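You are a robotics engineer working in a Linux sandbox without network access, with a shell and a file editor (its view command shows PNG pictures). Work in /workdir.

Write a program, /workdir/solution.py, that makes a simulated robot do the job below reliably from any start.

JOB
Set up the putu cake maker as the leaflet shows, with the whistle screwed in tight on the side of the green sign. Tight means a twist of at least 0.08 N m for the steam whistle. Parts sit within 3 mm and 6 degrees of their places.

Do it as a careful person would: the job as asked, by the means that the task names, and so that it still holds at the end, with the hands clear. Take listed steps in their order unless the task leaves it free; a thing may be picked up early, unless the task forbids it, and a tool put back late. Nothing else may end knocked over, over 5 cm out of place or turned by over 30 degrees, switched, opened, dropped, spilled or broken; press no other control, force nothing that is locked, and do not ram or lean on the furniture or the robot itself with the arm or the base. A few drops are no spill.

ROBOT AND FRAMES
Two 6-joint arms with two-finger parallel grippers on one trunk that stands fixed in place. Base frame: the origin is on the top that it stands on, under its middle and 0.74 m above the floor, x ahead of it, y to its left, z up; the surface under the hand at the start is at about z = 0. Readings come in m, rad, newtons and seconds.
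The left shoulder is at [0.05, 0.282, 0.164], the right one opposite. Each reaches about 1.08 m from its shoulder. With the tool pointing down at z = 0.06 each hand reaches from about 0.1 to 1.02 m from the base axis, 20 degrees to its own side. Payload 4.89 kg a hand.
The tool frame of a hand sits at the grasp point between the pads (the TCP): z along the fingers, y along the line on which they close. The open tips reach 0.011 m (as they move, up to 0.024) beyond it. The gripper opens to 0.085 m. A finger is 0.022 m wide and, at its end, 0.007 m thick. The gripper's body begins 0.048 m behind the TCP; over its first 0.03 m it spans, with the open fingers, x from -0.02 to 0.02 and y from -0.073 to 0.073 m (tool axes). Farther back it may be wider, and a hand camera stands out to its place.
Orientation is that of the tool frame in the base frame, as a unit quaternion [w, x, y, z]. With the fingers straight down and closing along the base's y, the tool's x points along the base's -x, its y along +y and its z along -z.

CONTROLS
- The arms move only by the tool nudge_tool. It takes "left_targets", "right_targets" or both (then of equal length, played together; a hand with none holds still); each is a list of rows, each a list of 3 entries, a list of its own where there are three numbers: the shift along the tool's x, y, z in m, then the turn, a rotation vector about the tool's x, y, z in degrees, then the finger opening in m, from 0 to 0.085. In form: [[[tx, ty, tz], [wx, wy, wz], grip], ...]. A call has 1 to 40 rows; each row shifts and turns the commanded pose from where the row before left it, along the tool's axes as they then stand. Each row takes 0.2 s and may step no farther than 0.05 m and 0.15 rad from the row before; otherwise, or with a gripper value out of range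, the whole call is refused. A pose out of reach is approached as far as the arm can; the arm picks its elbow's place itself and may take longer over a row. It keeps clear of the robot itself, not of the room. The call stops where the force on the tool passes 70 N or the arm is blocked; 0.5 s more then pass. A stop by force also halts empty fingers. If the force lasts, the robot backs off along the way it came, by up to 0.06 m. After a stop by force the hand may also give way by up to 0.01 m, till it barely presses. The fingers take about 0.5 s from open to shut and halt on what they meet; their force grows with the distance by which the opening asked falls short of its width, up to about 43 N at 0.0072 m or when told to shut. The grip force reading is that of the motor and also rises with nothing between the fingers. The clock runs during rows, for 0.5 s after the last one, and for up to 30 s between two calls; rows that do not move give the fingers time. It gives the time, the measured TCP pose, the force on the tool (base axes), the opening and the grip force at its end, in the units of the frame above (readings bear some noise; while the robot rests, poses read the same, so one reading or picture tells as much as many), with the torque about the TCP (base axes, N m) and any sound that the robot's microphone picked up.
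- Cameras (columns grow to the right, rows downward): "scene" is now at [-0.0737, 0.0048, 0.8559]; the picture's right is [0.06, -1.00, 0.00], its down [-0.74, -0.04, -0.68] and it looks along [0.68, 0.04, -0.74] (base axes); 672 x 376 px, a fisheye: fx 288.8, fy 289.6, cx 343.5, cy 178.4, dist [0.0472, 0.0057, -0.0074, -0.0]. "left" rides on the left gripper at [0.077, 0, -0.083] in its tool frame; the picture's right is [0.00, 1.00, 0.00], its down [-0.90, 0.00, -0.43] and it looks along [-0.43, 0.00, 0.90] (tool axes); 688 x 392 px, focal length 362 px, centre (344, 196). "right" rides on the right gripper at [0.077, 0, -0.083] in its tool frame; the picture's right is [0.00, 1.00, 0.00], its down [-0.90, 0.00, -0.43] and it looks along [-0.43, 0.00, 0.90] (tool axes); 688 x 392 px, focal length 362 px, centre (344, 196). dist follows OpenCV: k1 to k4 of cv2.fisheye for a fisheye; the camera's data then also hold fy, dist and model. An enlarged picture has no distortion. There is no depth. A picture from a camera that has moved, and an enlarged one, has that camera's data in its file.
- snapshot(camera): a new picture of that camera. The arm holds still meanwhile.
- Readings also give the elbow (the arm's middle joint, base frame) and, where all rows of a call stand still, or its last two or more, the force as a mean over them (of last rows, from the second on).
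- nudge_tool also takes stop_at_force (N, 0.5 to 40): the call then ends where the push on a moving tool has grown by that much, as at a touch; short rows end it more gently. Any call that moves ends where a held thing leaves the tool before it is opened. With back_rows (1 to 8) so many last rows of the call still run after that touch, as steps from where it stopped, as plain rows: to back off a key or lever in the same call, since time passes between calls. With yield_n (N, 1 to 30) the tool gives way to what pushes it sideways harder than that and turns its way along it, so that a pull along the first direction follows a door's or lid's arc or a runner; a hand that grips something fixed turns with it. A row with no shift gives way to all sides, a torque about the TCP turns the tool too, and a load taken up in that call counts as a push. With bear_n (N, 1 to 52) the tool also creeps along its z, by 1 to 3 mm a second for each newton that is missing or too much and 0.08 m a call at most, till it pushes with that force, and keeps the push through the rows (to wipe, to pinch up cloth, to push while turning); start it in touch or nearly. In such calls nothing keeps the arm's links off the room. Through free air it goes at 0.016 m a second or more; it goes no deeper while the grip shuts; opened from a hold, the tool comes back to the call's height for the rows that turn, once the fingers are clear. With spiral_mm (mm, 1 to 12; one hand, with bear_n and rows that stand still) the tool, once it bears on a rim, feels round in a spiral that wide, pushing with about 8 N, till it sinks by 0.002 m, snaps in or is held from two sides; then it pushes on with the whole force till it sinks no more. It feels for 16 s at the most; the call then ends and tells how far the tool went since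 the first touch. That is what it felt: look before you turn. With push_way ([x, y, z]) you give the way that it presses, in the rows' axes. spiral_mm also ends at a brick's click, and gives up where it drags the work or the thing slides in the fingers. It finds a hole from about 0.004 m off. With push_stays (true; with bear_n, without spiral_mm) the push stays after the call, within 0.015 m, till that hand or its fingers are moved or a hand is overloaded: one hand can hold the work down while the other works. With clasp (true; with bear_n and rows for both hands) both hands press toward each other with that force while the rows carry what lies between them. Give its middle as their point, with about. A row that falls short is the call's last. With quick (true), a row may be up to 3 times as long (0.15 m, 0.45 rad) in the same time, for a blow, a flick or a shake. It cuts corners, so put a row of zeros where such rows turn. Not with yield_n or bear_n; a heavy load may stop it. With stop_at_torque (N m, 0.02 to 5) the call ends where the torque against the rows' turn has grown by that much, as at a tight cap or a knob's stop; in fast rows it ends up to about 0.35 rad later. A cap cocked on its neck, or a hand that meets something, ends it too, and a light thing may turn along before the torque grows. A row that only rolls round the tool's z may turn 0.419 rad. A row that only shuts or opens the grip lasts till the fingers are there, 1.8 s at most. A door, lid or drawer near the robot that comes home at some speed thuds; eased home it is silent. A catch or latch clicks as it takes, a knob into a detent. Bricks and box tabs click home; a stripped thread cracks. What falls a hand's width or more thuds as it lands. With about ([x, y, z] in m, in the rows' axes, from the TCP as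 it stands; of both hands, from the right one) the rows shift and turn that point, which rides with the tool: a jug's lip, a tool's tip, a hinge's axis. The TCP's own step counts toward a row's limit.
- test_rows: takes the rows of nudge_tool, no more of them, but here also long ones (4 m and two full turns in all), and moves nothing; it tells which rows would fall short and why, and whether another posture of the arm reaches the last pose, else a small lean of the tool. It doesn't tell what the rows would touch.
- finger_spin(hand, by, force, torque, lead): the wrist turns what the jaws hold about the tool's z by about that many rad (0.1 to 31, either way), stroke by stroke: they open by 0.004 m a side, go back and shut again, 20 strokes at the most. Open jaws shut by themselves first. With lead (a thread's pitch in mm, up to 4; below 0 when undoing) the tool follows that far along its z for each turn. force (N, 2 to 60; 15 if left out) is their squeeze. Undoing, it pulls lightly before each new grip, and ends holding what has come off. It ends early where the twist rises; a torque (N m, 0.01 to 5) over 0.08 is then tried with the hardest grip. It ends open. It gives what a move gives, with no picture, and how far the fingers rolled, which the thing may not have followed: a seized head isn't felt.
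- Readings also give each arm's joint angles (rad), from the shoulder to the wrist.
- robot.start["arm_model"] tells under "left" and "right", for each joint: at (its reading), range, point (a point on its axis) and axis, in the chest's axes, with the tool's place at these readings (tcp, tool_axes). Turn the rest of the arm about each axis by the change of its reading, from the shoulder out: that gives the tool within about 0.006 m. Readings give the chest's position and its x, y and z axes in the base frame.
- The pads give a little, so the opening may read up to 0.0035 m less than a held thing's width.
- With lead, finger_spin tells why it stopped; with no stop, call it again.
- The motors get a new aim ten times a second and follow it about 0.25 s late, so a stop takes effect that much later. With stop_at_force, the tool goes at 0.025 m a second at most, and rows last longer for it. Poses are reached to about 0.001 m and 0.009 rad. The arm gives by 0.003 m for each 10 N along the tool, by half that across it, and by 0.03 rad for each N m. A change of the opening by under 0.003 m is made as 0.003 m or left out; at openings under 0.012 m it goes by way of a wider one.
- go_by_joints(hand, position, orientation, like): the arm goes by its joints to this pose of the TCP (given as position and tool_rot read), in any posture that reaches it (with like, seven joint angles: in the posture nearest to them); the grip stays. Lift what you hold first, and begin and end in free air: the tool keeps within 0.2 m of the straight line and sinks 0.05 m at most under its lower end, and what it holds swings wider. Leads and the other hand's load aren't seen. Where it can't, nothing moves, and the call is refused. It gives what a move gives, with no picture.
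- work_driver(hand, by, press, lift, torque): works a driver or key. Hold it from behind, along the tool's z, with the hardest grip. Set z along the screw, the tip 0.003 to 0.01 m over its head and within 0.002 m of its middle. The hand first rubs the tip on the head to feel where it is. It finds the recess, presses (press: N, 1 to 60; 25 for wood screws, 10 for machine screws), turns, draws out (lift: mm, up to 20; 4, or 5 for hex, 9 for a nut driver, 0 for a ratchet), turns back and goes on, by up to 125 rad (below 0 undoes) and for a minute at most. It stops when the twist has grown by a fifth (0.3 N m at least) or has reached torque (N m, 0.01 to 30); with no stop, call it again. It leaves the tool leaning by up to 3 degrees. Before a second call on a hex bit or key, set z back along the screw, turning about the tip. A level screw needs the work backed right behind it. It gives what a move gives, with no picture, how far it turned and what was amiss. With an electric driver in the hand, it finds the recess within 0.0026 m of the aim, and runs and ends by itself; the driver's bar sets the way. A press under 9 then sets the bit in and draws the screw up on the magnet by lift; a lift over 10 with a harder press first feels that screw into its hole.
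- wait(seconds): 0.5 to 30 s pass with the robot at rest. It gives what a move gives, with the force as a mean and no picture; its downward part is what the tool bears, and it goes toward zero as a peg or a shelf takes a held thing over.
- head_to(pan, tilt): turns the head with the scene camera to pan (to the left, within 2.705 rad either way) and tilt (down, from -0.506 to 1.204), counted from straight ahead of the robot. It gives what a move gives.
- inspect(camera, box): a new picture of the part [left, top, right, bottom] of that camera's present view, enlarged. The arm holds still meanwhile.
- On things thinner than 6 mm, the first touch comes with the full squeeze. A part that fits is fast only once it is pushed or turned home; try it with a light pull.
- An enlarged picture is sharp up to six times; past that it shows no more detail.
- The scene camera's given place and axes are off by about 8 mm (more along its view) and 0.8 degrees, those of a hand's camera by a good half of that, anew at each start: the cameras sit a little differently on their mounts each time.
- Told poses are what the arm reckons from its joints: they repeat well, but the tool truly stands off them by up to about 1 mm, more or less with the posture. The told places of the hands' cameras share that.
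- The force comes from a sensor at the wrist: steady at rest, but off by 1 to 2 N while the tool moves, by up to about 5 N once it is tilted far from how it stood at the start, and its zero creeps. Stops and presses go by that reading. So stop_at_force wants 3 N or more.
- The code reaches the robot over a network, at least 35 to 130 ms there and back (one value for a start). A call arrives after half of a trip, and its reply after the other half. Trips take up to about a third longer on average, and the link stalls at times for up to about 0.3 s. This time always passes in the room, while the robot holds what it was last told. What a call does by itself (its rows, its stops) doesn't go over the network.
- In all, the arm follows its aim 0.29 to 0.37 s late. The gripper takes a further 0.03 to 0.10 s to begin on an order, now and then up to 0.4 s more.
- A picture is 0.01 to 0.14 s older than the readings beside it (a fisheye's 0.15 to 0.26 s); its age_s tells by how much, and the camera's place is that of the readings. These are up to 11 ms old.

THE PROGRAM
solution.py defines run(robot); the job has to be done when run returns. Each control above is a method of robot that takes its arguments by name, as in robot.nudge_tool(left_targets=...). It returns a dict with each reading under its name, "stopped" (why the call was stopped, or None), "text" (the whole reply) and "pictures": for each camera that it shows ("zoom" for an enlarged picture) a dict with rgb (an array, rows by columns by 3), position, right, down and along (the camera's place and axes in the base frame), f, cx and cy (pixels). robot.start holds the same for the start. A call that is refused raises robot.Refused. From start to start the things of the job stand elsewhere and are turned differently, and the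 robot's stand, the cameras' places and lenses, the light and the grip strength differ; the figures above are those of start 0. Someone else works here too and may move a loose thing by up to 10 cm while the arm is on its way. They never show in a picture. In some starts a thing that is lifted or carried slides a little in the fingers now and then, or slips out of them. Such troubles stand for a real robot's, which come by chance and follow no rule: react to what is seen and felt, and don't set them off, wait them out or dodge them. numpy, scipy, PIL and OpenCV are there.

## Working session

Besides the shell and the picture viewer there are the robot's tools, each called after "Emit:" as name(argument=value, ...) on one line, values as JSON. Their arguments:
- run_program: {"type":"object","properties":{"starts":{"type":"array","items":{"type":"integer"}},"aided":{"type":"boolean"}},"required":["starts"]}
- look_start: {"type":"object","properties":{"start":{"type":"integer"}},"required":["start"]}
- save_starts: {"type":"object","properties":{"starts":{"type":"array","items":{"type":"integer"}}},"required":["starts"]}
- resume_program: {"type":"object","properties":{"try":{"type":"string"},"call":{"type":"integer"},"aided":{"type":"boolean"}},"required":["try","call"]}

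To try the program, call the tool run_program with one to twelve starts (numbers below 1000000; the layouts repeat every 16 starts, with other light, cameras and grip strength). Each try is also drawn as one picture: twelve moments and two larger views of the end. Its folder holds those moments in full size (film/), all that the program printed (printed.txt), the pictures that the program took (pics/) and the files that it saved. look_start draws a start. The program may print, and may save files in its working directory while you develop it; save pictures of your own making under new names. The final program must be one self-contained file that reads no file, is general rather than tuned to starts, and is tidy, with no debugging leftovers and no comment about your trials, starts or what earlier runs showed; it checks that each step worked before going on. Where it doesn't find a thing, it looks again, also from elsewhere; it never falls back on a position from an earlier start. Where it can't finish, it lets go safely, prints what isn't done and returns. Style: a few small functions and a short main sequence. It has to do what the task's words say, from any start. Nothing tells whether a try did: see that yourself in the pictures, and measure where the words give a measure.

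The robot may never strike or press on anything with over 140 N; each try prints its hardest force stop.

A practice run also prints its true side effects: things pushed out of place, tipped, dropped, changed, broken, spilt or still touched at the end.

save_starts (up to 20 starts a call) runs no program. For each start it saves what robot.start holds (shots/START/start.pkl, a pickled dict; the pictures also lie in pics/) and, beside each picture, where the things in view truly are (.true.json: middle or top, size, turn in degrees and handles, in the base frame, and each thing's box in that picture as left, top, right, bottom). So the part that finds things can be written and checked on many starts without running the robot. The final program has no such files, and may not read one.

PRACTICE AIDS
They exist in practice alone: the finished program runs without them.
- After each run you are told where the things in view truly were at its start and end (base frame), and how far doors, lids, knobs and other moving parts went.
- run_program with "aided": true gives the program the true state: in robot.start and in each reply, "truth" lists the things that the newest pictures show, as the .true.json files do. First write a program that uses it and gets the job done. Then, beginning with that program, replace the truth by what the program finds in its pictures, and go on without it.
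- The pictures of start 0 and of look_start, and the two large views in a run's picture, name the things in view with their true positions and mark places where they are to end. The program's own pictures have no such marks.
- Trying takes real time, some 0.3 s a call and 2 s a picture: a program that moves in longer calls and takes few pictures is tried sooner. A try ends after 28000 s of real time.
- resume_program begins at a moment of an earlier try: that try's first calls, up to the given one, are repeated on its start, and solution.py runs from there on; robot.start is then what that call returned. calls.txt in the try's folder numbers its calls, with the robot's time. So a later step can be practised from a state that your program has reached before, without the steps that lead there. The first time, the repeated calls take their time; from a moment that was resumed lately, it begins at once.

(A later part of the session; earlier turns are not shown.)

```bash
cd /workdir && ls -la . src && wc -l src/* && cat build.sh && cat src/a_geometry.py src/b_shapes.py
```

```text
.:
total 4980
drwxr-xr-x  9 agent agent    4096 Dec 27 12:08 .
drwxr-xr-x 22 root  root     4096 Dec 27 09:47 ..
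-rw-r--r--  1 agent agent    3453 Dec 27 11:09 ba.pkl
-rw-r--r--  1 agent agent    3884 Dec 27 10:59 ba0.pkl
-rw-r--r--  1 agent agent    3884 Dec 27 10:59 ba1.pkl
-rw-r--r--  1 agent agent    1354 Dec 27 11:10 body.py
-rw-r--r--  1 agent agent    2364 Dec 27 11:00 body_survey.py
-rwxr-xr-x  1 agent agent     315 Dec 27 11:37 build.sh
-rw-r--r--  1 agent agent 1647391 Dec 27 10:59 cams.pkl
-rw-r--r--  1 agent agent 3254719 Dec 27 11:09 cams2.pkl
-rw-r--r--  1 agent agent     267 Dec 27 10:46 dat.py
-rw-r--r--  1 agent agent    2117 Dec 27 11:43 dev.py
-rw-r--r--  1 agent agent     968 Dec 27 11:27 draw.py
-rw-r--r--  1 agent agent    2312 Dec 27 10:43 explib.py
-rw-r--r--  1 agent agent     435 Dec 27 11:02 fdat.py
-rw-r--r--  1 agent agent    9014 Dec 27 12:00 large.pkl
-rw-r--r--  1 agent agent     843 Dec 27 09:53 mont.py
drwxr-xr-x  3 agent agent    4096 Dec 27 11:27 old
drwxr-xr-x  2 agent agent    4096 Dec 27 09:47 pics
drwxr-xr-x 46 agent agent    4096 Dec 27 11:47 runs
drwxr-xr-x 18 agent agent    4096 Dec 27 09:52 shots
-rw-r--r--  1 agent agent     630 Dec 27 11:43 sl.py
-rw-r--r--  1 agent agent   42257 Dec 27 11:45 solution.py
drwxr-xr-x  2 agent agent    4096 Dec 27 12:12 src
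drwxr-xr-x  3 agent agent    4096 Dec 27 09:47 start0
-rw-r--r--  1 agent agent    1206 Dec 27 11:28 t1.py
-rw-r--r--  1 agent agent    1416 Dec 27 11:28 t2.py
-rw-r--r--  1 agent agent     919 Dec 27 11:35 t3.py
-rw-r--r--  1 agent agent     232 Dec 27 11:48 t4.py
-rw-r--r--  1 agent agent     966 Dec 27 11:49 t5.py
-rw-r--r--  1 agent agent     841 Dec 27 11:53 t6.py
-rw-r--r--  1 agent agent     698 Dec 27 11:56 t7.py
-rw-r--r--  1 agent agent    1316 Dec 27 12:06 t8.py
-rw-r--r--  1 agent agent    1530 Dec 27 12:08 t9.py
-rw-r--r--  1 agent agent    3453 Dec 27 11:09 tm.pkl
drwxr-xr-x  2 agent agent    4096 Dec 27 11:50 v

src:
total 92
drwxr-xr-x 2 agent agent  4096 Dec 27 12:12 .
drwxr-xr-x 9 agent agent  4096 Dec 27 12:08 ..
-rw-r--r-- 1 agent agent  3240 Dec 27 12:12 a_geometry.py
-rw-r--r-- 1 agent agent 13160 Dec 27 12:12 b_shapes.py
-rw-r--r-- 1 agent agent 12776 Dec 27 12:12 c_view.py
-rw-r--r-- 1 agent agent  7118 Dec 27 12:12 d_arm.py
-rw-r--r-- 1 agent agent  4933 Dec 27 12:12 e_bench.py
-rw-r--r-- 1 agent agent  4891 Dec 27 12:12 f_survey.py
-rw-r--r-- 1 agent agent  4918 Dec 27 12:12 g_plan.py
-rw-r--r-- 1 agent agent  4206 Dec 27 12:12 h_steps.py
-rw-r--r-- 1 agent agent   751 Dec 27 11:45 y_run.py
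-rw-r--r-- 1 agent agent  2323 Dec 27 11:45 z_debug.py
  108 src/a_geometry.py
  274 src/b_shapes.py
  236 src/c_view.py
  136 src/d_arm.py
  100 src/e_bench.py
   95 src/f_survey.py
  106 src/g_plan.py
   93 src/h_steps.py
   20 src/y_run.py
   49 src/z_debug.py
 1217 total
#!/bin/bash
# build.sh [final]
if [ "$1" = final ]; then cat /workdir/src/[a-y]*.py > /workdir/solution.py; else cat /workdir/src/*.py > /workdir/solution.py; fi
python3 -m pyflakes /workdir/solution.py 2>/dev/null; python3 -c "import ast;ast.parse(open('/workdir/solution.py').read())"; wc -l /workdir/solution.py
"""Sets up the putu cake maker: lid, whistle, four nozzles, four strainers, four moulds.

Things are found by fitting the outlines of their known shapes to the hand cameras' pictures.
Lengths are in m, except in the drawings of the shapes, which are in mm. Poses are 4 x 4 matrices.
"""
from contextlib import suppress
from copy import copy
from dataclasses import dataclass
from functools import cached_property, lru_cache, partial
from heapq import heapify, heappop, heappush
from itertools import islice, product

import cv2
import numpy as np
from scipy.spatial import ConvexHull
from scipy.spatial.transform import Rotation

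MM, DEG = 0.001, np.pi / 180
X, Y, Z = np.eye(3)
norm, inverse = np.linalg.norm, np.linalg.inv


class Trouble(Exception):
    """A step didn't work."""


# ---------------------------------------------------------------- geometry

def unit(v):
    return np.asarray(v, float) / max(norm(v), 1e-12)


def pose(at=(0, 0, 0), turn=(0, 0, 0)):
    """The pose with this place and this rotation vector."""
    T = np.eye(4)
    T[:3, :3], T[:3, 3] = cv2.Rodrigues(np.array(turn, float))[0], at
    return T


def spins(count):
    """Equal turns about z, all the way round."""
    return np.array([pose(turn=2 * np.pi * k / count * Z) for k in range(count)])


def carried(T, points):
    return np.asarray(points) @ T[:3, :3].T + T[:3, 3]


def shifted(T, by):
    return pose(by) @ T


def turned(T, turn, about):
    """T after a turn (a rotation vector in the base frame) about a point."""
    return pose(about, turn) @ pose(-np.asarray(about)) @ T


def turn_of(T):
    return Rotation.from_matrix(T[..., :3, :3]).as_rotvec()


def apart(A, B):
    """The distance and the angle between poses."""
    return norm(A[..., :3, 3] - B[..., :3, 3], axis=-1), norm(turn_of(inverse(A) @ B), axis=-1)


def angle(a, b):
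    return np.arccos(np.clip(unit(a) @ unit(b), -1, 1))


def lean(a, b):
    """The shortest turn that takes direction a to direction b."""
    axis = np.cross(a, b)
    return (unit(axis) if norm(axis) > 1e-9 else X) * angle(a, b)


def level(bearing):
    return np.array([np.cos(bearing), np.sin(bearing), 0])


def heading(v):
    return np.arctan2(v[..., 1], v[..., 0])


def grid(*axes):
    return np.stack(np.meshgrid(*axes, indexing="ij"), -1).reshape(-1, len(axes)).astype(float)


def nearest_on_rays(eye, points, places):
    """For each ray from a point to the eye and each place: how far along it and how far off the place lies."""
    rays = (eye - points) / norm(eye - points, axis=1, keepdims=True)
    offsets = places - points[:, None]
    along = np.clip((offsets * rays[:, None]).sum(-1), 0, norm(eye - points, axis=1, keepdims=True))
    return along, norm(offsets - along[..., None] * rays[:, None], axis=-1)


def by_cost(costs, surcharge):
    """Yields the index and the whole cost of each option, cheapest first.

    Surcharges are worked out only as far as needed."""
    queue = [(cost, k, False) for k, cost in enumerate(costs) if cost < np.inf]
    heapify(queue)
    while queue:
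        cost, k, final = heappop(queue)
        if final:
            yield k, cost
        elif (more := surcharge(k)) < np.inf:
            heappush(queue, (cost + more, k, True))


# ---------------------------------------------------------------- shapes

def line(a, b, spacing):
    """An edge, drawn in mm: points on a straight line, and the stretch of the line that each stands for."""
    a, b = np.asarray(a, float), np.asarray(b, float)
    count = max(1, round(norm(b - a) / spacing))
    return (a + np.outer((np.arange(count) + 0.5) / count, b - a)) * MM, np.tile(b - a, (count, 1)) * MM / count


def ring(radius, z, x=0, y=0):
    """An edge, drawn in mm: points on a level circle, and the stretch of the circle that each stands for."""
    out = np.array([level(a) for a in np.linspace(0, 2 * np.pi, int(10 + 1.8 * radius), endpoint=False)])
    return (radius * out + [x, y, z]) * MM, np.cross(Z, out) * 2 * np.pi * radius * MM / len(out)


def rings(*pairs):
    return [ring(radius, z) for radius, z in pairs]


def loop(corners, spacing):
    return [line(a, b, spacing) for a, b in zip(corners, np.roll(corners, 1, 0))]


def rectangle(xs, ys, z, spacing):
    return loop(grid(xs, ys, [z])[[0, 1, 3, 2]], spacing)


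class Block:
    """A convex solid, given by its corners (mm)."""

    def __init__(self, corners, spacing=12):
        corners = np.array(corners, float)
        self.planes = np.unique(ConvexHull(corners * MM).equations.round(7), axis=0)
        points = MM * grid(*[np.linspace(a, b, int((b - a) / spacing) + 2)
                             for a, b in zip(corners.min(0), corners.max(0))])
        self.skin = np.r_[corners * MM, points[np.abs(self.distance(points)) < 0.15 * spacing * MM]]

    def heights(self, points):
        return points @ self.planes[:, :3].T + self.planes[:, 3]

    def distance(self, points):
        return self.heights(points).max(-1)

    def hides(self, eye, points):
        near, far = self.heights(eye) + 0.3 * MM, self.heights(points) + 0.3 * MM
        crossing = near / np.where(near == far, 1e-9, near - far)
        enters = np.where(near > 0, np.where(far < 0, crossing, 1), 0).max(1)
        return enters < np.where((near <= 0) & (far > 0), crossing, 1).min(1)

    def flanks(self, eye):
        return []


def box(xs, ys, zs, spacing=12):
    return Block(grid(xs, ys, zs), spacing)


class Turned:
    """A round solid, given by the (radius, height) corners of its section (mm)."""
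    CELL, PAD = 0.25, 8

    def __init__(self, *section):
        section = np.array(section, float)
        self.walls = list(zip(section, np.roll(section, -1, 0)))
        self.skin = np.concatenate([ring(r, z)[0][::2] for r, z in section])
        self.middle = (section[:, 1].min() + section[:, 1].max()) / 2 * MM * Z
        self.radius = norm(self.skin - self.middle, axis=1).max()
        self.origin = np.array([0, section[:, 1].min() - self.PAD])
        cells = np.round((section - self.origin) / self.CELL).astype(np.int32)
        solid = np.zeros(cells.max(0)[::-1] + int(self.PAD / self.CELL), np.uint8)
        cv2.fillPoly(solid, [cells], 1)
        outside, inside = (cv2.distanceTransform(m, cv2.DIST_L2, 0) for m in (1 - solid, solid))
        self.table = outside - np.maximum(inside - 1, 0)

    def distance(self, points):
        flat = np.stack([np.hypot(points[..., 0], points[..., 1]), points[..., 2]], -1)
        cell = (flat / MM - self.origin) / self.CELL
        near = np.clip(np.round(cell), 0, np.array(self.table.shape[::-1]) - 1).astype(int)
        beyond = np.maximum(norm(cell - near, axis=-1) - 1, 0)
        return (self.table[near[..., 1], near[..., 0]] + beyond) * self.CELL * MM

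    def hides(self, eye, points):
        along, off = nearest_on_rays(eye, points, self.middle[None])
        hidden = off[:, 0] < self.radius
        starts, along = points[hidden], along[hidden]
        first = np.maximum(along - self.radius, 0.8 * MM)
        steps = first + (along + self.radius - first) * np.linspace(0, 1, 24) ** 1.5
        rays = (eye - starts) / norm(eye - starts, axis=1, keepdims=True)
        hidden[hidden] = self.distance(starts[:, None] + steps[..., None] * rays[:, None]).min(1) < -0.1 * MM
        return hidden

    def flanks(self, eye):
        """The straight lines along which the walls turn away from the eye."""
        lines = []
        for (r0, z0), (r1, z1) in self.walls:
            if z1 - z0 > 4 and r0 > 0:
                cosine = (r0 + (r1 - r0) * (eye[2] / MM - z0) / (z1 - z0)) / max(norm(eye[:2]) / MM, 1e-6)
                for side in (-1, 1) if abs(cosine) < 1 else ():
                    out = level(heading(eye) + side * np.arccos(cosine))
                    lines.append(line(r0 * out + z0 * Z, r1 * out + z1 * Z, 2))
        return lines


class Rods:
    """Rods with round ends, each given by two points and a radius (m), as chains of balls."""

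    def __init__(self, *rods):
        chains = [np.linspace([*a, r], [*b, r], int(1.5 * norm(np.subtract(a, b)) / r) + 2) for a, b, r in rods]
        self.centres, self.radii = np.concatenate(chains)[:, :3], np.concatenate(chains)[:, 3]

    @property
    def skin(self):
        return np.concatenate([self.centres + np.outer(self.radii, way) for way in (X, Y, Z, -X, -Y, -Z)])

    def distance(self, points):
        return (norm(points[..., None, :] - self.centres, axis=-1) - self.radii).min(-1)

    def hides(self, eye, points):
        return (nearest_on_rays(eye, points, self.centres)[1] < self.radii).any(1)


class Moved:
    """A solid, shifted (m)."""

    def __init__(self, solid, by):
        self.solid, self.by, self.skin = solid, by, solid.skin + by

    def distance(self, points):
        return self.solid.distance(points - self.by)

    def hides(self, eye, points):
        return self.solid.hides(eye - self.by, points - self.by)

    def flanks(self, eye):
        return [(points + self.by, along) for points, along in self.solid.flanks(eye - self.by)]


# Tints are ranges of the logarithm of red over blue.
BLUE, GREY, BAMBOO, BRASS, MIXED = (-4, -0.25), (-0.25, 0.28), (0.2, 0.95), (0.8, 4), (-4, 4)


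class Shape:
    """Solids, the edges on them that show in a picture, and their tint."""

    def __init__(self, name, solids, edges=(), tint=GREY):
        self.name, self.solids, self.edges, self.tint = name, solids, list(edges), tint
        self.skin = np.concatenate([solid.skin for solid in solids])
        self.middle = (self.skin.min(0) + self.skin.max(0)) / 2
        self.radius = norm(self.skin - self.middle, axis=1).max()
        self.core = self.middle + 0.85 * (np.random.default_rng(0).choice(self.skin, 40) - self.middle)


@dataclass(eq=False)
class Thing:
    """A shape at a pose. The score tells how well it fitted the pictures."""
    shape: Shape
    pose: np.ndarray
    score: float = 0.0

    @property
    def middle(self):
        return carried(self.pose, self.shape.middle)

    @property
    def axis(self):
        return self.pose[:3, 2]

    @property
    def skin(self):
        return carried(self.pose, self.shape.skin)

    def local(self, points):
        return (points - self.pose[:3, 3]) @ self.pose[:3, :3]

    def distance(self, points):
        local = self.local(points)
        return np.min([solid.distance(local) for solid in self.shape.solids], 0)

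    def hides(self, eye, points):
        hidden = nearest_on_rays(eye, points, self.middle[None])[1][:, 0] < self.shape.radius + MM
        if hidden.any():
            eye, points = self.local(eye), self.local(points[hidden])
            hidden[hidden] = np.any([solid.hides(eye, points) for solid in self.shape.solids], 0)
        return hidden

    def outline(self, eye):
        """Points on the edges that face the eye, and their stretches."""
        edges = self.shape.edges + [f for solid in self.shape.solids for f in solid.flanks(self.local(eye))]
        points, along = (np.concatenate(column) for column in zip(*edges))
        points, along = carried(self.pose, points), along @ self.pose[:3, :3].T
        seen = ~self.hides(eye, points)
        return points[seen], along[seen]


def lathed(name, tint, section, edges):
    return Shape(name, [Turned(*section)], rings(*edges), tint)


# The lid's origin is the middle of its top face and the boiler's the middle of its rim.
# The whistle's hole and the green sign are on their side of -y. The other origins lie at the foot.
HOLES, WHISTLE_HOLE = (-106, -44, 44, 106), -40
LID = Shape("lid", [box((-137, 137), (-57, 57), (-3, 0)), box((-131, 131), (-51, 51), (-13, -3)),
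                    Turned((0, 0), (11, 0), (11, 19.5), (8.5, 22), (0, 22))],
            rectangle((-137, 137), (-57, 57), 0, 7) + [ring(8, 0, x) for x in HOLES]
            + [ring(5, 0, 0, WHISTLE_HOLE)] + rings((11, 0), (11, 19.5)))
BOILER = Shape("boiler", [solid for s in (-1, 1) for solid in (
    box((-135, 135), (52.5 * s, 55 * s), (-75, 0)), box((132.5 * s, 135 * s), (-55, 55), (-75, 0)),
    box((135 * s, 153 * s), (-25, 25), (-26, -14)))] + [box((-135, 135), (-55, 55), (-75, -72), 30)],
    rectangle((-135, 135), (-55, 55), 0, 10) + rectangle((-132.5, 132.5), (-52.5, 52.5), 0, 10)
    + rectangle((-135, 135), (-55, 55), -72, 14) + [line((x, y, -70), (x, y, -4), 10)
                                                    for x, y in grid((-135, 135), (-55, 55))])
NOZZLE = lathed("nozzle", GREY,
                [(0, 0), (5.5, 0), (7.5, 2), (7.5, 14), (14, 14), (14, 17), (22.5, 28.5), (22.5, 39),
                 (21.5, 39), (19.5, 37), (19.5, 29), (0, 29)],
                [(5.5, 0), (7.5, 2), (14, 14), (22.5, 28.5), (22.5, 39), (19.5, 37), (19.5, 29), (5, 29)])
STRAINER = lathed("strainer", BRASS, [(0, 0), (18.5, 0), (18.5, 2), (13.5, 2), (13.5, 20), (11.5, 22), (0, 22)],
                  [(12, 0), (18.5, 0), (18.5, 2), (13.5, 2), (13.5, 20), (11.5, 22)])
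MOULD = lathed("mould", BAMBOO, [(14, 0), (18.4, 0), (19, 0.6), (19, 59.4), (18.4, 60), (14, 60)],
               [(14, 0), (19, 0.6), (19, 59.4), (14, 60)])
WHISTLE = lathed("whistle", BRASS,
                 [(0, 0), (4.5, 0), (4.5, 9), (8, 9), (8, 39), (8.5, 39), (9.5, 40), (9.5, 54), (8.5, 55),
                  (8, 55), (8, 57), (6, 59), (0, 59)],
                 [(4.5, 0), (8, 9), (9.5, 40), (9.5, 54), (8.5, 55), (8, 57), (6, 59), (3.5, 59)])
PLATE = box((-430, 430), (-170, 170), (0, 12), 40)
BOARD = Shape("board", [PLATE, box((-221, -189), (-131, 131), (12, 28)), box((294, 326), (-56, -24), (12, 28))],
              rectangle((-430, 430), (-170, 170), 12, 30) + rectangle((-221, -189), (-131, 131), 28, 12)
              + rectangle((294, 326), (-56, -24), 28, 8) + [ring(8.5, 28, -205, y) for y in (-114, -38, 38, 114)], BLUE)
LEAFLET = Shape("leaflet", [Block([(x, y, z) for x in (-210, 210) for y, z in ((-97, 0), (0, 266), (97, 0))], 40)],
                loop(np.array([(-210, -97, 0), (210, -97, 0), (210, 0, 266), (-210, 0, 266)]), 14))
TABLE = Thing(Shape("table", [box((-100, 740), (-760, 620), (-100, 0), 400)]), pose())
MAST = Thing(Shape("mast", [Rods((0 * Z, 0.9 * Z, 0.045))]), pose())
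PARTS = WHISTLE, NOZZLE, STRAINER, MOULD
RESTS = {LID: (), WHISTLE: (87,), NOZZLE: (61,), STRAINER: (75,), MOULD: ()}
TILTS = {WHISTLE: (0, 87), NOZZLE: (0, 22, 42, 61, 180), STRAINER: (0, 35, 75, 180), MOULD: (0, 90)}


def assembled(seats):
    """The shape of the closed boiler with parts in these seats, in the lid's frame."""
    solids, edges = LID.solids + [Moved(solid, -3 * MM * Z) for solid in BOILER.solids], list(LID.edges)
    for seat in seats:
        solids += [Moved(solid, seat.place) for solid in seat.shape.solids]
        edges += [(points + seat.place, along) for points, along in seat.shape.edges]
    return Shape("maker", solids, edges, MIXED)


def tip(opening):
    """How far the finger tips reach beyond the TCP."""
    return np.sqrt((57.5 * MM) ** 2 - (opening / 2 - 5.5 * MM) ** 2) - 33 * MM


def on_fingers(opening, *drawings):
    """Each drawing on both fingers. It is drawn with y outward from the pad's face and z from its tip."""
    return [np.add(points, [0, opening / 2 / MM, tip(opening) / MM]) * [1, s, 1] for points in drawings for s in (-1, 1)]


def pads(opening):
    corners = [(s * x, y, z) for s in (-1, 1) for y in (0, 6.7) for x, z in ((8, 0), (11, -3), (11, -37.4))]
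    edges = [[(10.9, y, -36), (10.9, y, -6)] for y in (0, 1.55, 6.65)] + [
        [(-10.9, 0, -36), (-10.9, 0, -6)], [(10, 2, -2), (10, 6, -2)], [(10.9, 0.5, -37.4), (10.9, 6, -37.4)],
        [(-7, 0, -0.1), (7, 0, -0.1)], [(-9, 0, -37.4), (9, 0, -37.4)], [(-2, 1.55, -37.4), (9, 1.55, -37.4)]]
    return Shape("pads", [Block(c, 5) for c in on_fingers(opening, corners)],
                 [line(a, b, 1) for a, b in on_fingers(opening, *edges)])


@lru_cache(maxsize=None)
def hand(opening):
    """The gripper and its camera, in the tool frame."""
    back = [(x, y, z) for x in (-8, 8) for y, z in ((6, -7), (11, -7), (15, -13), (18, -40), (6, -40))]
    links = [(x, y, z) for x in (-20, 20) for y, z in ((1, -39), (17, -37), (32, -47), (32, -60), (1, -60))]
    return Shape("hand", pads(opening).solids + [Block(c, 8) for c in on_fingers(opening, back, links)]
                 + [box((-20, 20), (-70, 70), (-100, -48)), box((-38, 38), (-38, 38), (-150, -78), 20),
                    box((38, 104), (-28, 28), (-130, -72), 15)])
```

```bash
cd /workdir && cat src/c_view.py src/d_arm.py
```

```text
# ---------------------------------------------------------------- pictures

def sample(image, pixels):
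    """The image's values between its pixels; zero outside of it."""
    at = np.ascontiguousarray(pixels, np.float32).reshape(len(pixels), -1, 2)
    return cv2.remap(image, at, None, cv2.INTER_LINEAR).reshape(pixels.shape[:-1] + image.shape[2:])


def edginess(slopes, across):
    """How steeply the colours change in this direction, and how much that is like an edge (0 to 1)."""
    (xx, xy, yy), (nx, ny) = np.moveaxis(slopes, -1, 0), np.moveaxis(across, -1, 0)
    steep, faint = np.maximum(xx * nx * nx + 2 * xy * nx * ny + yy * ny * ny, 0), 3.0
    return np.sqrt(steep), np.maximum(4 * steep - 3 * (xx + yy), 0) / (xx + yy + faint ** 2)


class View:
    """A picture, the pose of the camera that took it, and the things that may stand in its way."""
    BEARINGS = np.arange(12) * np.pi / 12

    def __init__(self, rgb, camera, f, centre, covers=(), known=()):
        self.rgb, self.camera, self.f, self.centre = rgb, camera, f, np.array(centre)
        self.eye, self.size, self.covers, self.known = camera[:3, 3], np.array(rgb.shape[1::-1]), list(covers), known
        smooth = cv2.GaussianBlur(rgb.astype(np.float32), (0, 0), 0.7)
        dx, dy = (cv2.Sobel(smooth, -1, *order, scale=1 / 8) for order in ((1, 0), (0, 1)))
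        self.warmth = np.log((smooth[..., 0] + 8) / (smooth[..., 2] + 8))
        self.slopes = np.dstack([(dx * dx).mean(2), (dx * dy).mean(2), (dy * dy).mean(2)])
        for thing in known:
            points, along = thing.outline(self.eye)
            ends = np.stack([self.pixels(points + s * along) for s in (-0.5, 0.5)], 1)[self.shows(points)]
            cv2.polylines(self.slopes, np.int32(ends.round()), False, 0, int(2 + 3 * MM * self.scale(thing.middle)))

    def among(self, things):
        view = copy(self)
        view.covers = self.covers + list(things)
        return view

    def besides(self, things):
        """The view without the edges that these things account for."""
        return View(self.rgb, self.camera, self.f, self.centre, self.covers + things, things)

    def reduced(self, factor):
        factor = min(factor, 1)
        rgb = cv2.resize(self.rgb, None, fx=factor, fy=factor, interpolation=cv2.INTER_AREA)
        return View(rgb, self.camera, self.f * factor, (self.centre + 0.5) * factor - 0.5, self.covers, self.known)

    def pixels(self, points):
        local = (points - self.eye) @ self.camera[:3, :3]
        return self.centre + self.f * local[..., :2] / np.maximum(local[..., 2:], 1e-3)

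    def on_level(self, pixels, height):
        """The points at this height that these pixels show."""
        rays = np.insert((pixels - self.centre) / self.f, 2, 1, -1) @ self.camera[:3, :3].T
        return self.eye + rays * (height - self.eye[2]) / np.minimum(rays[..., 2:], -1e-3)

    def scale(self, point):
        """Pixels per m at this point."""
        return self.f / max((point - self.eye) @ self.camera[:3, 2], 0.05)

    def shows(self, points, but=None):
        at = self.pixels(points)
        shown = ((at > 2) & (at < self.size - 3)).all(1)
        nearer = points + 3 * MM * (self.eye - points) / norm(self.eye - points, axis=1, keepdims=True)
        for cover in self.covers:
            if cover.shape is not but:
                shown[shown] = ~cover.hides(self.eye, nearer[shown])
        return shown

    def colours(self, points):
        return sample(self.rgb, self.pixels(points)).astype(float)

    def across(self, points, along):
        """The direction across each edge, in the picture."""
        step = self.pixels(points + 0.1 * along) - self.pixels(points)
        return step[:, ::-1] * [-1, 1] / np.maximum(norm(step, axis=1, keepdims=True), 1e-9)

    def outline(self, thing):
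        """The points of the thing's outline that show, the directions across it, and their share of it."""
        points, along = thing.outline(self.eye)
        shown = self.shows(points)
        return points[shown], self.across(points[shown], along[shown]), shown.sum() / max(len(shown), 1)

    def nearest_edges(self, points, across, reach):
        """For each point, how many pixels off the picture's edge lies, and how clear that edge is."""
        steps = np.linspace(-1, 1, 2 * int(min(1.5 * reach + 2, 24)) + 1) * (1.5 * reach + 2)
        at = self.pixels(points)[:, None] + steps[:, None] * across[:, None]
        steep, clear = edginess(sample(self.slopes, at), across[:, None])
        before, here, after = steep[:, :-2], steep[:, 1:-1], steep[:, 2:]
        clear = clear[:, 1:-1] * ((here > before) & (here >= after))
        off = steps[1:-1] + (steps[1] - steps[0]) * np.clip(
            (after - before) / np.maximum(4 * here - 2 * before - 2 * after, 1e-9), -0.5, 0.5)
        best = np.arange(len(points)), (clear * np.sqrt(here) * np.exp(-(off / reach) ** 2)).argmax(1)
        return off[best], clear[best]

    @cached_property
    def edge_maps(self):
        """For each of the bearings, where edges lie across it."""
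        return np.float32([edginess(self.slopes, np.float32(level(a)[:2]))[1] for a in self.BEARINGS])

    @cached_property
    def wide_edge_maps(self):
        wide = np.array([cv2.GaussianBlur(cv2.dilate(m, np.ones((2, 2))), (3, 3), 0) for m in self.edge_maps])
        wide[:, [0, -1]] = wide[:, :, [0, -1]] = 0
        return wide

    def tinted(self, tint):
        """Where the picture has this tint."""
        return np.float32((self.warmth > tint[0]) & (self.warmth < tint[1]))

    def cells(self, points, shifts):
        """The row and the column in which each point lies after each shift."""
        x, y, z = (np.float32(shifts @ axis)[:, None] + np.float32((points - self.eye) @ axis)
                   for axis in self.camera[:3, :3].T)
        z = np.float32(self.f) / np.maximum(z, 0.01)
        u, v = (np.clip(a * z + np.float32(c + 1), 0, int(n) - 1).astype(np.int32)
                for a, c, n in zip((x, y), self.centre, self.size))
        return v, u

    def matches(self, thing, shifts):
        """Roughly how well the thing's outline and tint fit, for each of these shifts."""
        points, along = thing.outline(self.eye)
        points, along = (a[np.linspace(0, len(a) - 1, 80).astype(int)] for a in (points, along))
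        maps = np.round(heading(self.across(points, along)) / self.BEARINGS[1]).astype(int) % len(self.BEARINGS)
        tinted = self.tinted(thing.shape.tint)[self.cells(carried(thing.pose, thing.shape.core[:16]), shifts)]
        return self.wide_edge_maps[(maps, *self.cells(points, shifts))].mean(1) * np.minimum(tinted.mean(1) / 0.6, 1)

    def ground(self, pixels):
        """The points just above the board, or the lid, that these pixels show."""
        points = self.on_level(pixels, 13 * MM)
        for lid in [thing for thing in self.known if LID.solids[0] in thing.shape.solids]:
            above = self.on_level(pixels, lid.pose[2, 3] + MM)
            points = np.where(LID.solids[0].distance(lid.local(above))[:, None] < 10 * MM, above, points)
        return points

    def strange_places(self):
        """Places on the table where strong edges run all ways, as around a small part. The clearest comes first."""
        columns, lines = (np.arange(1, n, 3) for n in self.size)
        ground = self.ground(grid(columns, lines))
        plain = self.shows(ground, but=BOARD) & (TABLE.distance(ground * [1, 1, 0]) < MM)
        plain = cv2.resize(np.uint8(plain).reshape(len(columns), -1).T, self.size, interpolation=cv2.INTER_NEAREST)
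        strong = np.minimum((self.slopes[..., 0] + self.slopes[..., 2]) / 12 ** 2, 1) * cv2.erode(plain, np.ones((7, 7)))
        blur = 12 * MM * self.scale(self.on_level(self.centre, 0))
        near = np.array([cv2.GaussianBlur(m * strong, (0, 0), blur) for m in self.edge_maps])
        mixed = np.sqrt(near * np.roll(near, len(near) // 2, 0)).mean(0)
        peaks = np.argwhere((mixed == cv2.dilate(mixed, np.ones((int(4 * blur),) * 2))) & (mixed > 0.022))
        return self.ground(np.float64(peaks[np.argsort(-mixed[tuple(peaks.T)]), ::-1]))


def rated(views, thing):
    """The thing, scored by the share of its outline that lies on edges.

    It scores less if little of it is in view, or if it has the wrong tint."""
    found, tinted, most = [np.zeros(20)], [np.zeros(1)], 0
    for view in views:
        points, across, share = view.outline(thing)
        core = carried(thing.pose, thing.shape.core)
        if len(points) > 7:
            width = max(1.0, 0.3 * MM * view.scale(thing.middle))
            off, clear = view.nearest_edges(points, across, width)
            found, most = found + [clear * np.exp(-(off / width) ** 2 / 2)], max(most, share)
            tinted.append(sample(view.tinted(thing.shape.tint), view.pixels(core))[view.shows(core)])
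    score = np.concatenate(found).mean() * min(1, most / 0.4) * min(1, np.concatenate(tinted).mean() / 0.45)
    return Thing(thing.shape, thing.pose, score)


def refine(views, thing, reach, shift, turn, rounds=8):
    """The thing, moved till its outline lies on the pictures' edges.

    Edges are taken from as far as reach at first. The pose is expected to be off by about shift and turn."""
    moved, stiffness = np.zeros(6), 1 / np.square(np.r_[shift * np.ones(3), turn * np.ones(3)])
    for k in range(rounds):
        A, b = np.diag(stiffness), -moved * stiffness
        for view in views:
            points, across, _ = view.outline(thing)
            if len(points) > 7:
                first = max(reach * view.scale(thing.middle), 1.2)
                width = first * (1.2 / first) ** min(1, k / (rounds - 3))
                off, clear = view.nearest_edges(points, across, width)
                slope = np.stack([((view.pixels(points + 1e-5 * e) - view.pixels(points)) * across).sum(1)
                                  for e in (X, Y, Z)], 1) / 1e-5
                J = np.c_[slope, np.cross(points - thing.middle, slope)]
                weight = clear / (1 + (1.5 * off / width) ** 2) ** 2 / width ** 2
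                A, b = A + J.T * weight @ J, b + J.T @ (weight * off)
        step = np.linalg.solve(A, b)
        thing, moved = Thing(thing.shape, shifted(turned(thing.pose, step[3:], thing.middle), step[:3])), moved + step
    return rated(views, thing)


def best(things):
    return max(things, key=lambda thing: thing.score)


def search(views, guesses, shifts, step, shift, turn, tries):
    """The best fit that comes of trying each guess at each of the shifts, which lie a step apart."""
    coarse = [view.reduced(2 / step / view.scale(guesses[0].middle)) for view in views]
    scores = np.array([sum(view.matches(guess, shifts) for view in coarse) for guess in guesses])
    fits, least = [], 0.6 * scores.max()
    while len(fits) < tries and (not fits or scores.max() > least):
        k, at = np.unravel_index(scores.argmax(), scores.shape)
        scores[k, norm(shifts - shifts[at], axis=1) < 2.5 * step] = 0
        guess = Thing(guesses[k].shape, shifted(guesses[k].pose, shifts[at]))
        fits.append(refine(views, guess, 1.2 * step, shift, turn, 10))
    return best(fits)


def around(reach, step):
    """Level shifts, as far as this."""
    steps = np.arange(-reach, reach + step / 2, step)
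    shifts = grid(steps, steps, [0])
    return shifts[norm(shifts, axis=1) < reach + step / 2]


def polish(view, part):
    """The best fit that comes of jogging the part's pose and refining it again."""
    for _ in range(3):
        jogs = [turned(part.pose, s * 9 * DEG * part.pose[:3, k], part.middle) for k in (0, 1) for s in (-1, 1)]
        jogs += [shifted(part.pose, s * 0.02 * (view.eye - part.middle)) for s in (-1, 1)]
        better = best(refine([view], Thing(part.shape, jog), 2.5 * MM, 5 * MM, 0.2) for jog in jogs)
        if better.score < part.score + 0.02:
            break
        part = better
    return part


def identify(view, place, shapes=PARTS, reach=0.04):
    """The small part that best fits the picture near this place on the ground, however it stands or lies."""
    fits, ray = [], (view.eye - place) / (view.eye - place)[2]
    for shape in shapes:
        turns = [spin @ pose(turn=tilt * DEG * Y) for tilt in TILTS[shape] for spin in spins(16 if tilt % 180 else 1)]
        guesses = [Thing(shape, turn @ pose(-shape.middle)) for turn in turns]
        guesses = [Thing(shape, shifted(g.pose, place - g.skin[:, 2].min() * ray)) for g in guesses]
        upright, other = (search([view], some, around(reach, 2 * MM), 2 * MM, 5 * MM, 0.2, tries)
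                          for some, tries in ((guesses[:1], 2), (guesses[1:], 3)))
        fits.append(other if other.score > upright.score + 0.05 else upright)
    return polish(view, best(fits))


# ---------------------------------------------------------------- arms

DOWN, OPEN = pose(turn=np.pi * Y), 0.085


class Arm:
    """One arm: its readings, its links, its moves and its camera."""

    def __init__(self, robot, side):
        self.robot, self.side, self.sign = robot, side, 1 if side == "left" else -1
        self.base = np.add(robot.start["arm_model"][side]["point"][0], robot.start["chest position"])
        self.home = pose((0.36, 0.286 * self.sign, 0.58), 15 * DEG * Y) @ DOWN
        self.opening, self.load, self.grip = OPEN, None, 0
        self.read(robot.start)
        told = robot.start["pictures"][side]
        camera = pose(told["position"], turn_of(np.c_[told["right"], told["down"], told["along"]]))
        self.mount = inverse(self.tool) @ camera

    def read(self, reply):
        w, *xyz = reply[f"{self.side}_tool_rot"]
        self.tool = pose(reply[f"{self.side}_position"], Rotation.from_quat([*xyz, w]).as_rotvec())
        self.width, self.force = reply[f"{self.side}_grip_width"], np.array(reply[f"{self.side}_ft_force"])
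        return reply["stopped"]

    def posture(self, tool):
        """The links and the wrist's roll for this pose of the tool; no links if it is out of reach."""
        along = tool[:3, 2]
        wrist = tool[:3, 3] - 0.242 * along
        out = wrist - self.base
        ahead = level(heading(out) + self.sign * np.arcsin(0.134 / max(norm(out[:2]), 0.134)))
        left = np.cross(Z, ahead)
        inward, link = -self.sign * left, unit(np.cross(along, left))
        bend = wrist - 0.1 * link
        span = bend - 0.134 * inward - self.base
        roll = np.arctan2(tool[:3, 1] @ link, -tool[:3, 0] @ link)
        if norm(out[:2]) < 0.17 or not 0.2 < norm(span) < 0.805:
            return None, roll
        first = (0.425 ** 2 - 0.392 ** 2 + span @ span) / (2 * norm(span))
        elbow = self.base + first * unit(span) + np.sqrt(0.425 ** 2 - first ** 2) * unit(np.cross(span, left))
        return Rods((self.base - 0.1 * Z, self.base, 0.07), (self.base, self.base + 0.158 * inward, 0.062),
                    (self.base + 0.138 * inward, elbow + 0.138 * inward, 0.055),
                    (elbow + 0.14 * inward, elbow + 0.02 * inward, 0.06), (elbow, self.base + span, 0.045),
                    (self.base + span, bend, 0.048), (bend, wrist, 0.048), (wrist, wrist + 0.08 * along, 0.048)), roll

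    def burden(self, tool, opening, load=None):
        """The hand and its load, with the tool at this pose."""
        return [Thing(hand(round(opening, 3)), tool)] + ([Thing(load.shape, tool @ load.pose)] if load else [])

    def body(self, tool):
        """The hand, its load and the links, with the tool at this pose."""
        links = self.posture(tool)[0]
        return self.burden(tool, self.width, self.load) + ([Thing(Shape("arm", [links]), pose())] if links else [])

    def strain(self, tool):
        """How far the tool is out of the range where the arm works with ease."""
        wrist = tool[..., :2, 3] - 0.242 * tool[..., :2, 2]
        return 3 * np.maximum(np.abs(norm(wrist - self.base[:2], axis=-1) - 0.42) - 0.08, 0)

    def stance(self, tool):
        """The tool's place, lean and yaw, with the yaw counted the way round that the wrist can go."""
        tilt, bearing = lean(-Z, tool[:3, 2]), heading(tool[:3, 3] - 0.242 * tool[:3, 2] - self.base)
        yaw, guess = heading(-(pose(turn=-tilt) @ tool)[:3, 0]), bearing + self.posture(tool)[1]
        return np.r_[tool[:3, 3], tilt, guess + (yaw - guess + np.pi) % (2 * np.pi) - np.pi]

    def glide(self, *poses, step=0.04):
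        """Poses at short steps along straight lines, from just after the first of these to the last."""
        stances, path = [self.stance(T) for T in poses], []
        for a, b in zip(stances, stances[1:]):
            change = b - a
            count = int(max(norm(change[:3]) / step, (norm(change[3:6]) + abs(change[6])) / 0.13)) + 1
            path += [pose(s[:3], s[3:6]) @ pose(turn=s[6] * Z) @ DOWN for s in np.linspace(a, b, count + 1)[1:]]
        return path

    def rows(self, path):
        steps = [inverse(a) @ b for a, b in zip([self.tool] + path, path)]
        return [[step[:3, 3].tolist(), (turn_of(step) / DEG).tolist(), float(self.opening)] for step in steps]

    def reaches(self, path):
        sparse = path[::-1][::len(path) // 40 + 1][::-1]
        try:
            reply = self.robot.test_rows(**{f"{self.side}_targets": self.rows(sparse)})
        except self.robot.Refused:
            return False
        return "every row is in reach" in reply["text"]

    def nudge(self, rows, **options):
        return self.read(self.robot.nudge_tool(**{f"{self.side}_targets": rows}, **options))

    def follow(self, path):
        """Runs along the path and comes to rest."""
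        rows = self.rows(path + path[-1:])
        for first in range(0, len(rows), 40):
            if stopped := self.nudge(rows[first:first + 40]):
                raise Trouble(f"the {self.side} arm was stopped: {stopped}")

    def move(self, goal, step=0.04):
        self.follow(self.glide(self.tool, goal, step=step))

    def feel(self, goal, step, force):
        """Moves to the goal, but stops at a touch. Returns why it stopped, if it did."""
        return self.nudge(self.rows(self.glide(self.tool, goal, step=step)), stop_at_force=force)

    def set_fingers(self, opening):
        self.opening = min(max(opening, 0), OPEN)
        self.nudge([[[0, 0, 0], [0, 0, 0], float(self.opening)]] * 2)

    def picture(self, about=None, size=None):
        """What the camera sees: all of it, or enlarged to show this much around a point."""
        camera = self.tool @ self.mount
        if about is None:
            taken = self.robot.snapshot(camera=self.side)["pictures"][self.side]
        else:
            x, y, z = carried(inverse(camera), about)
            frame = np.array([688, 392])
            half = frame / 2 * np.clip(362 * size / z / frame[1], 1 / 6, 1)
            middle = np.clip(frame / 2 + 362 * np.array([x, y]) / z, half, frame - half)
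            corners = np.r_[middle - half, middle + half].round().astype(int).tolist()
            taken = self.robot.inspect(camera=self.side, box=corners)["pictures"]["zoom"]
        whole, *rest = self.body(self.tool)
        covers = [Thing(Shape("fingers", whole.shape.solids[:6]), self.tool)] + rest
        return View(taken["rgb"], camera, taken["f"], (taken["cx"] - 0.5, taken["cy"] - 0.5), covers)

    def calibrate(self):
        """Finds where the camera truly sits on its mount, from how it sees the finger pads."""
        self.set_fingers(0.045)
        view = self.picture(carried(self.tool, 12 * MM * Z), 0.075)
        view.covers = []
        across = np.arange(-14, 14, 0.8)
        shifts = grid(across, across, np.arange(-24, 24, 2)) * MM @ view.camera[:3, :3].T
        seen = search([view], [Thing(pads(self.width), self.tool)], shifts, 0.8 * MM, 12 * MM, 0.01, 6)
        if seen.score > 0.6:
            self.mount = inverse(seen.pose) @ view.camera
        self.set_fingers(OPEN)
        return seen.score > 0.6
```

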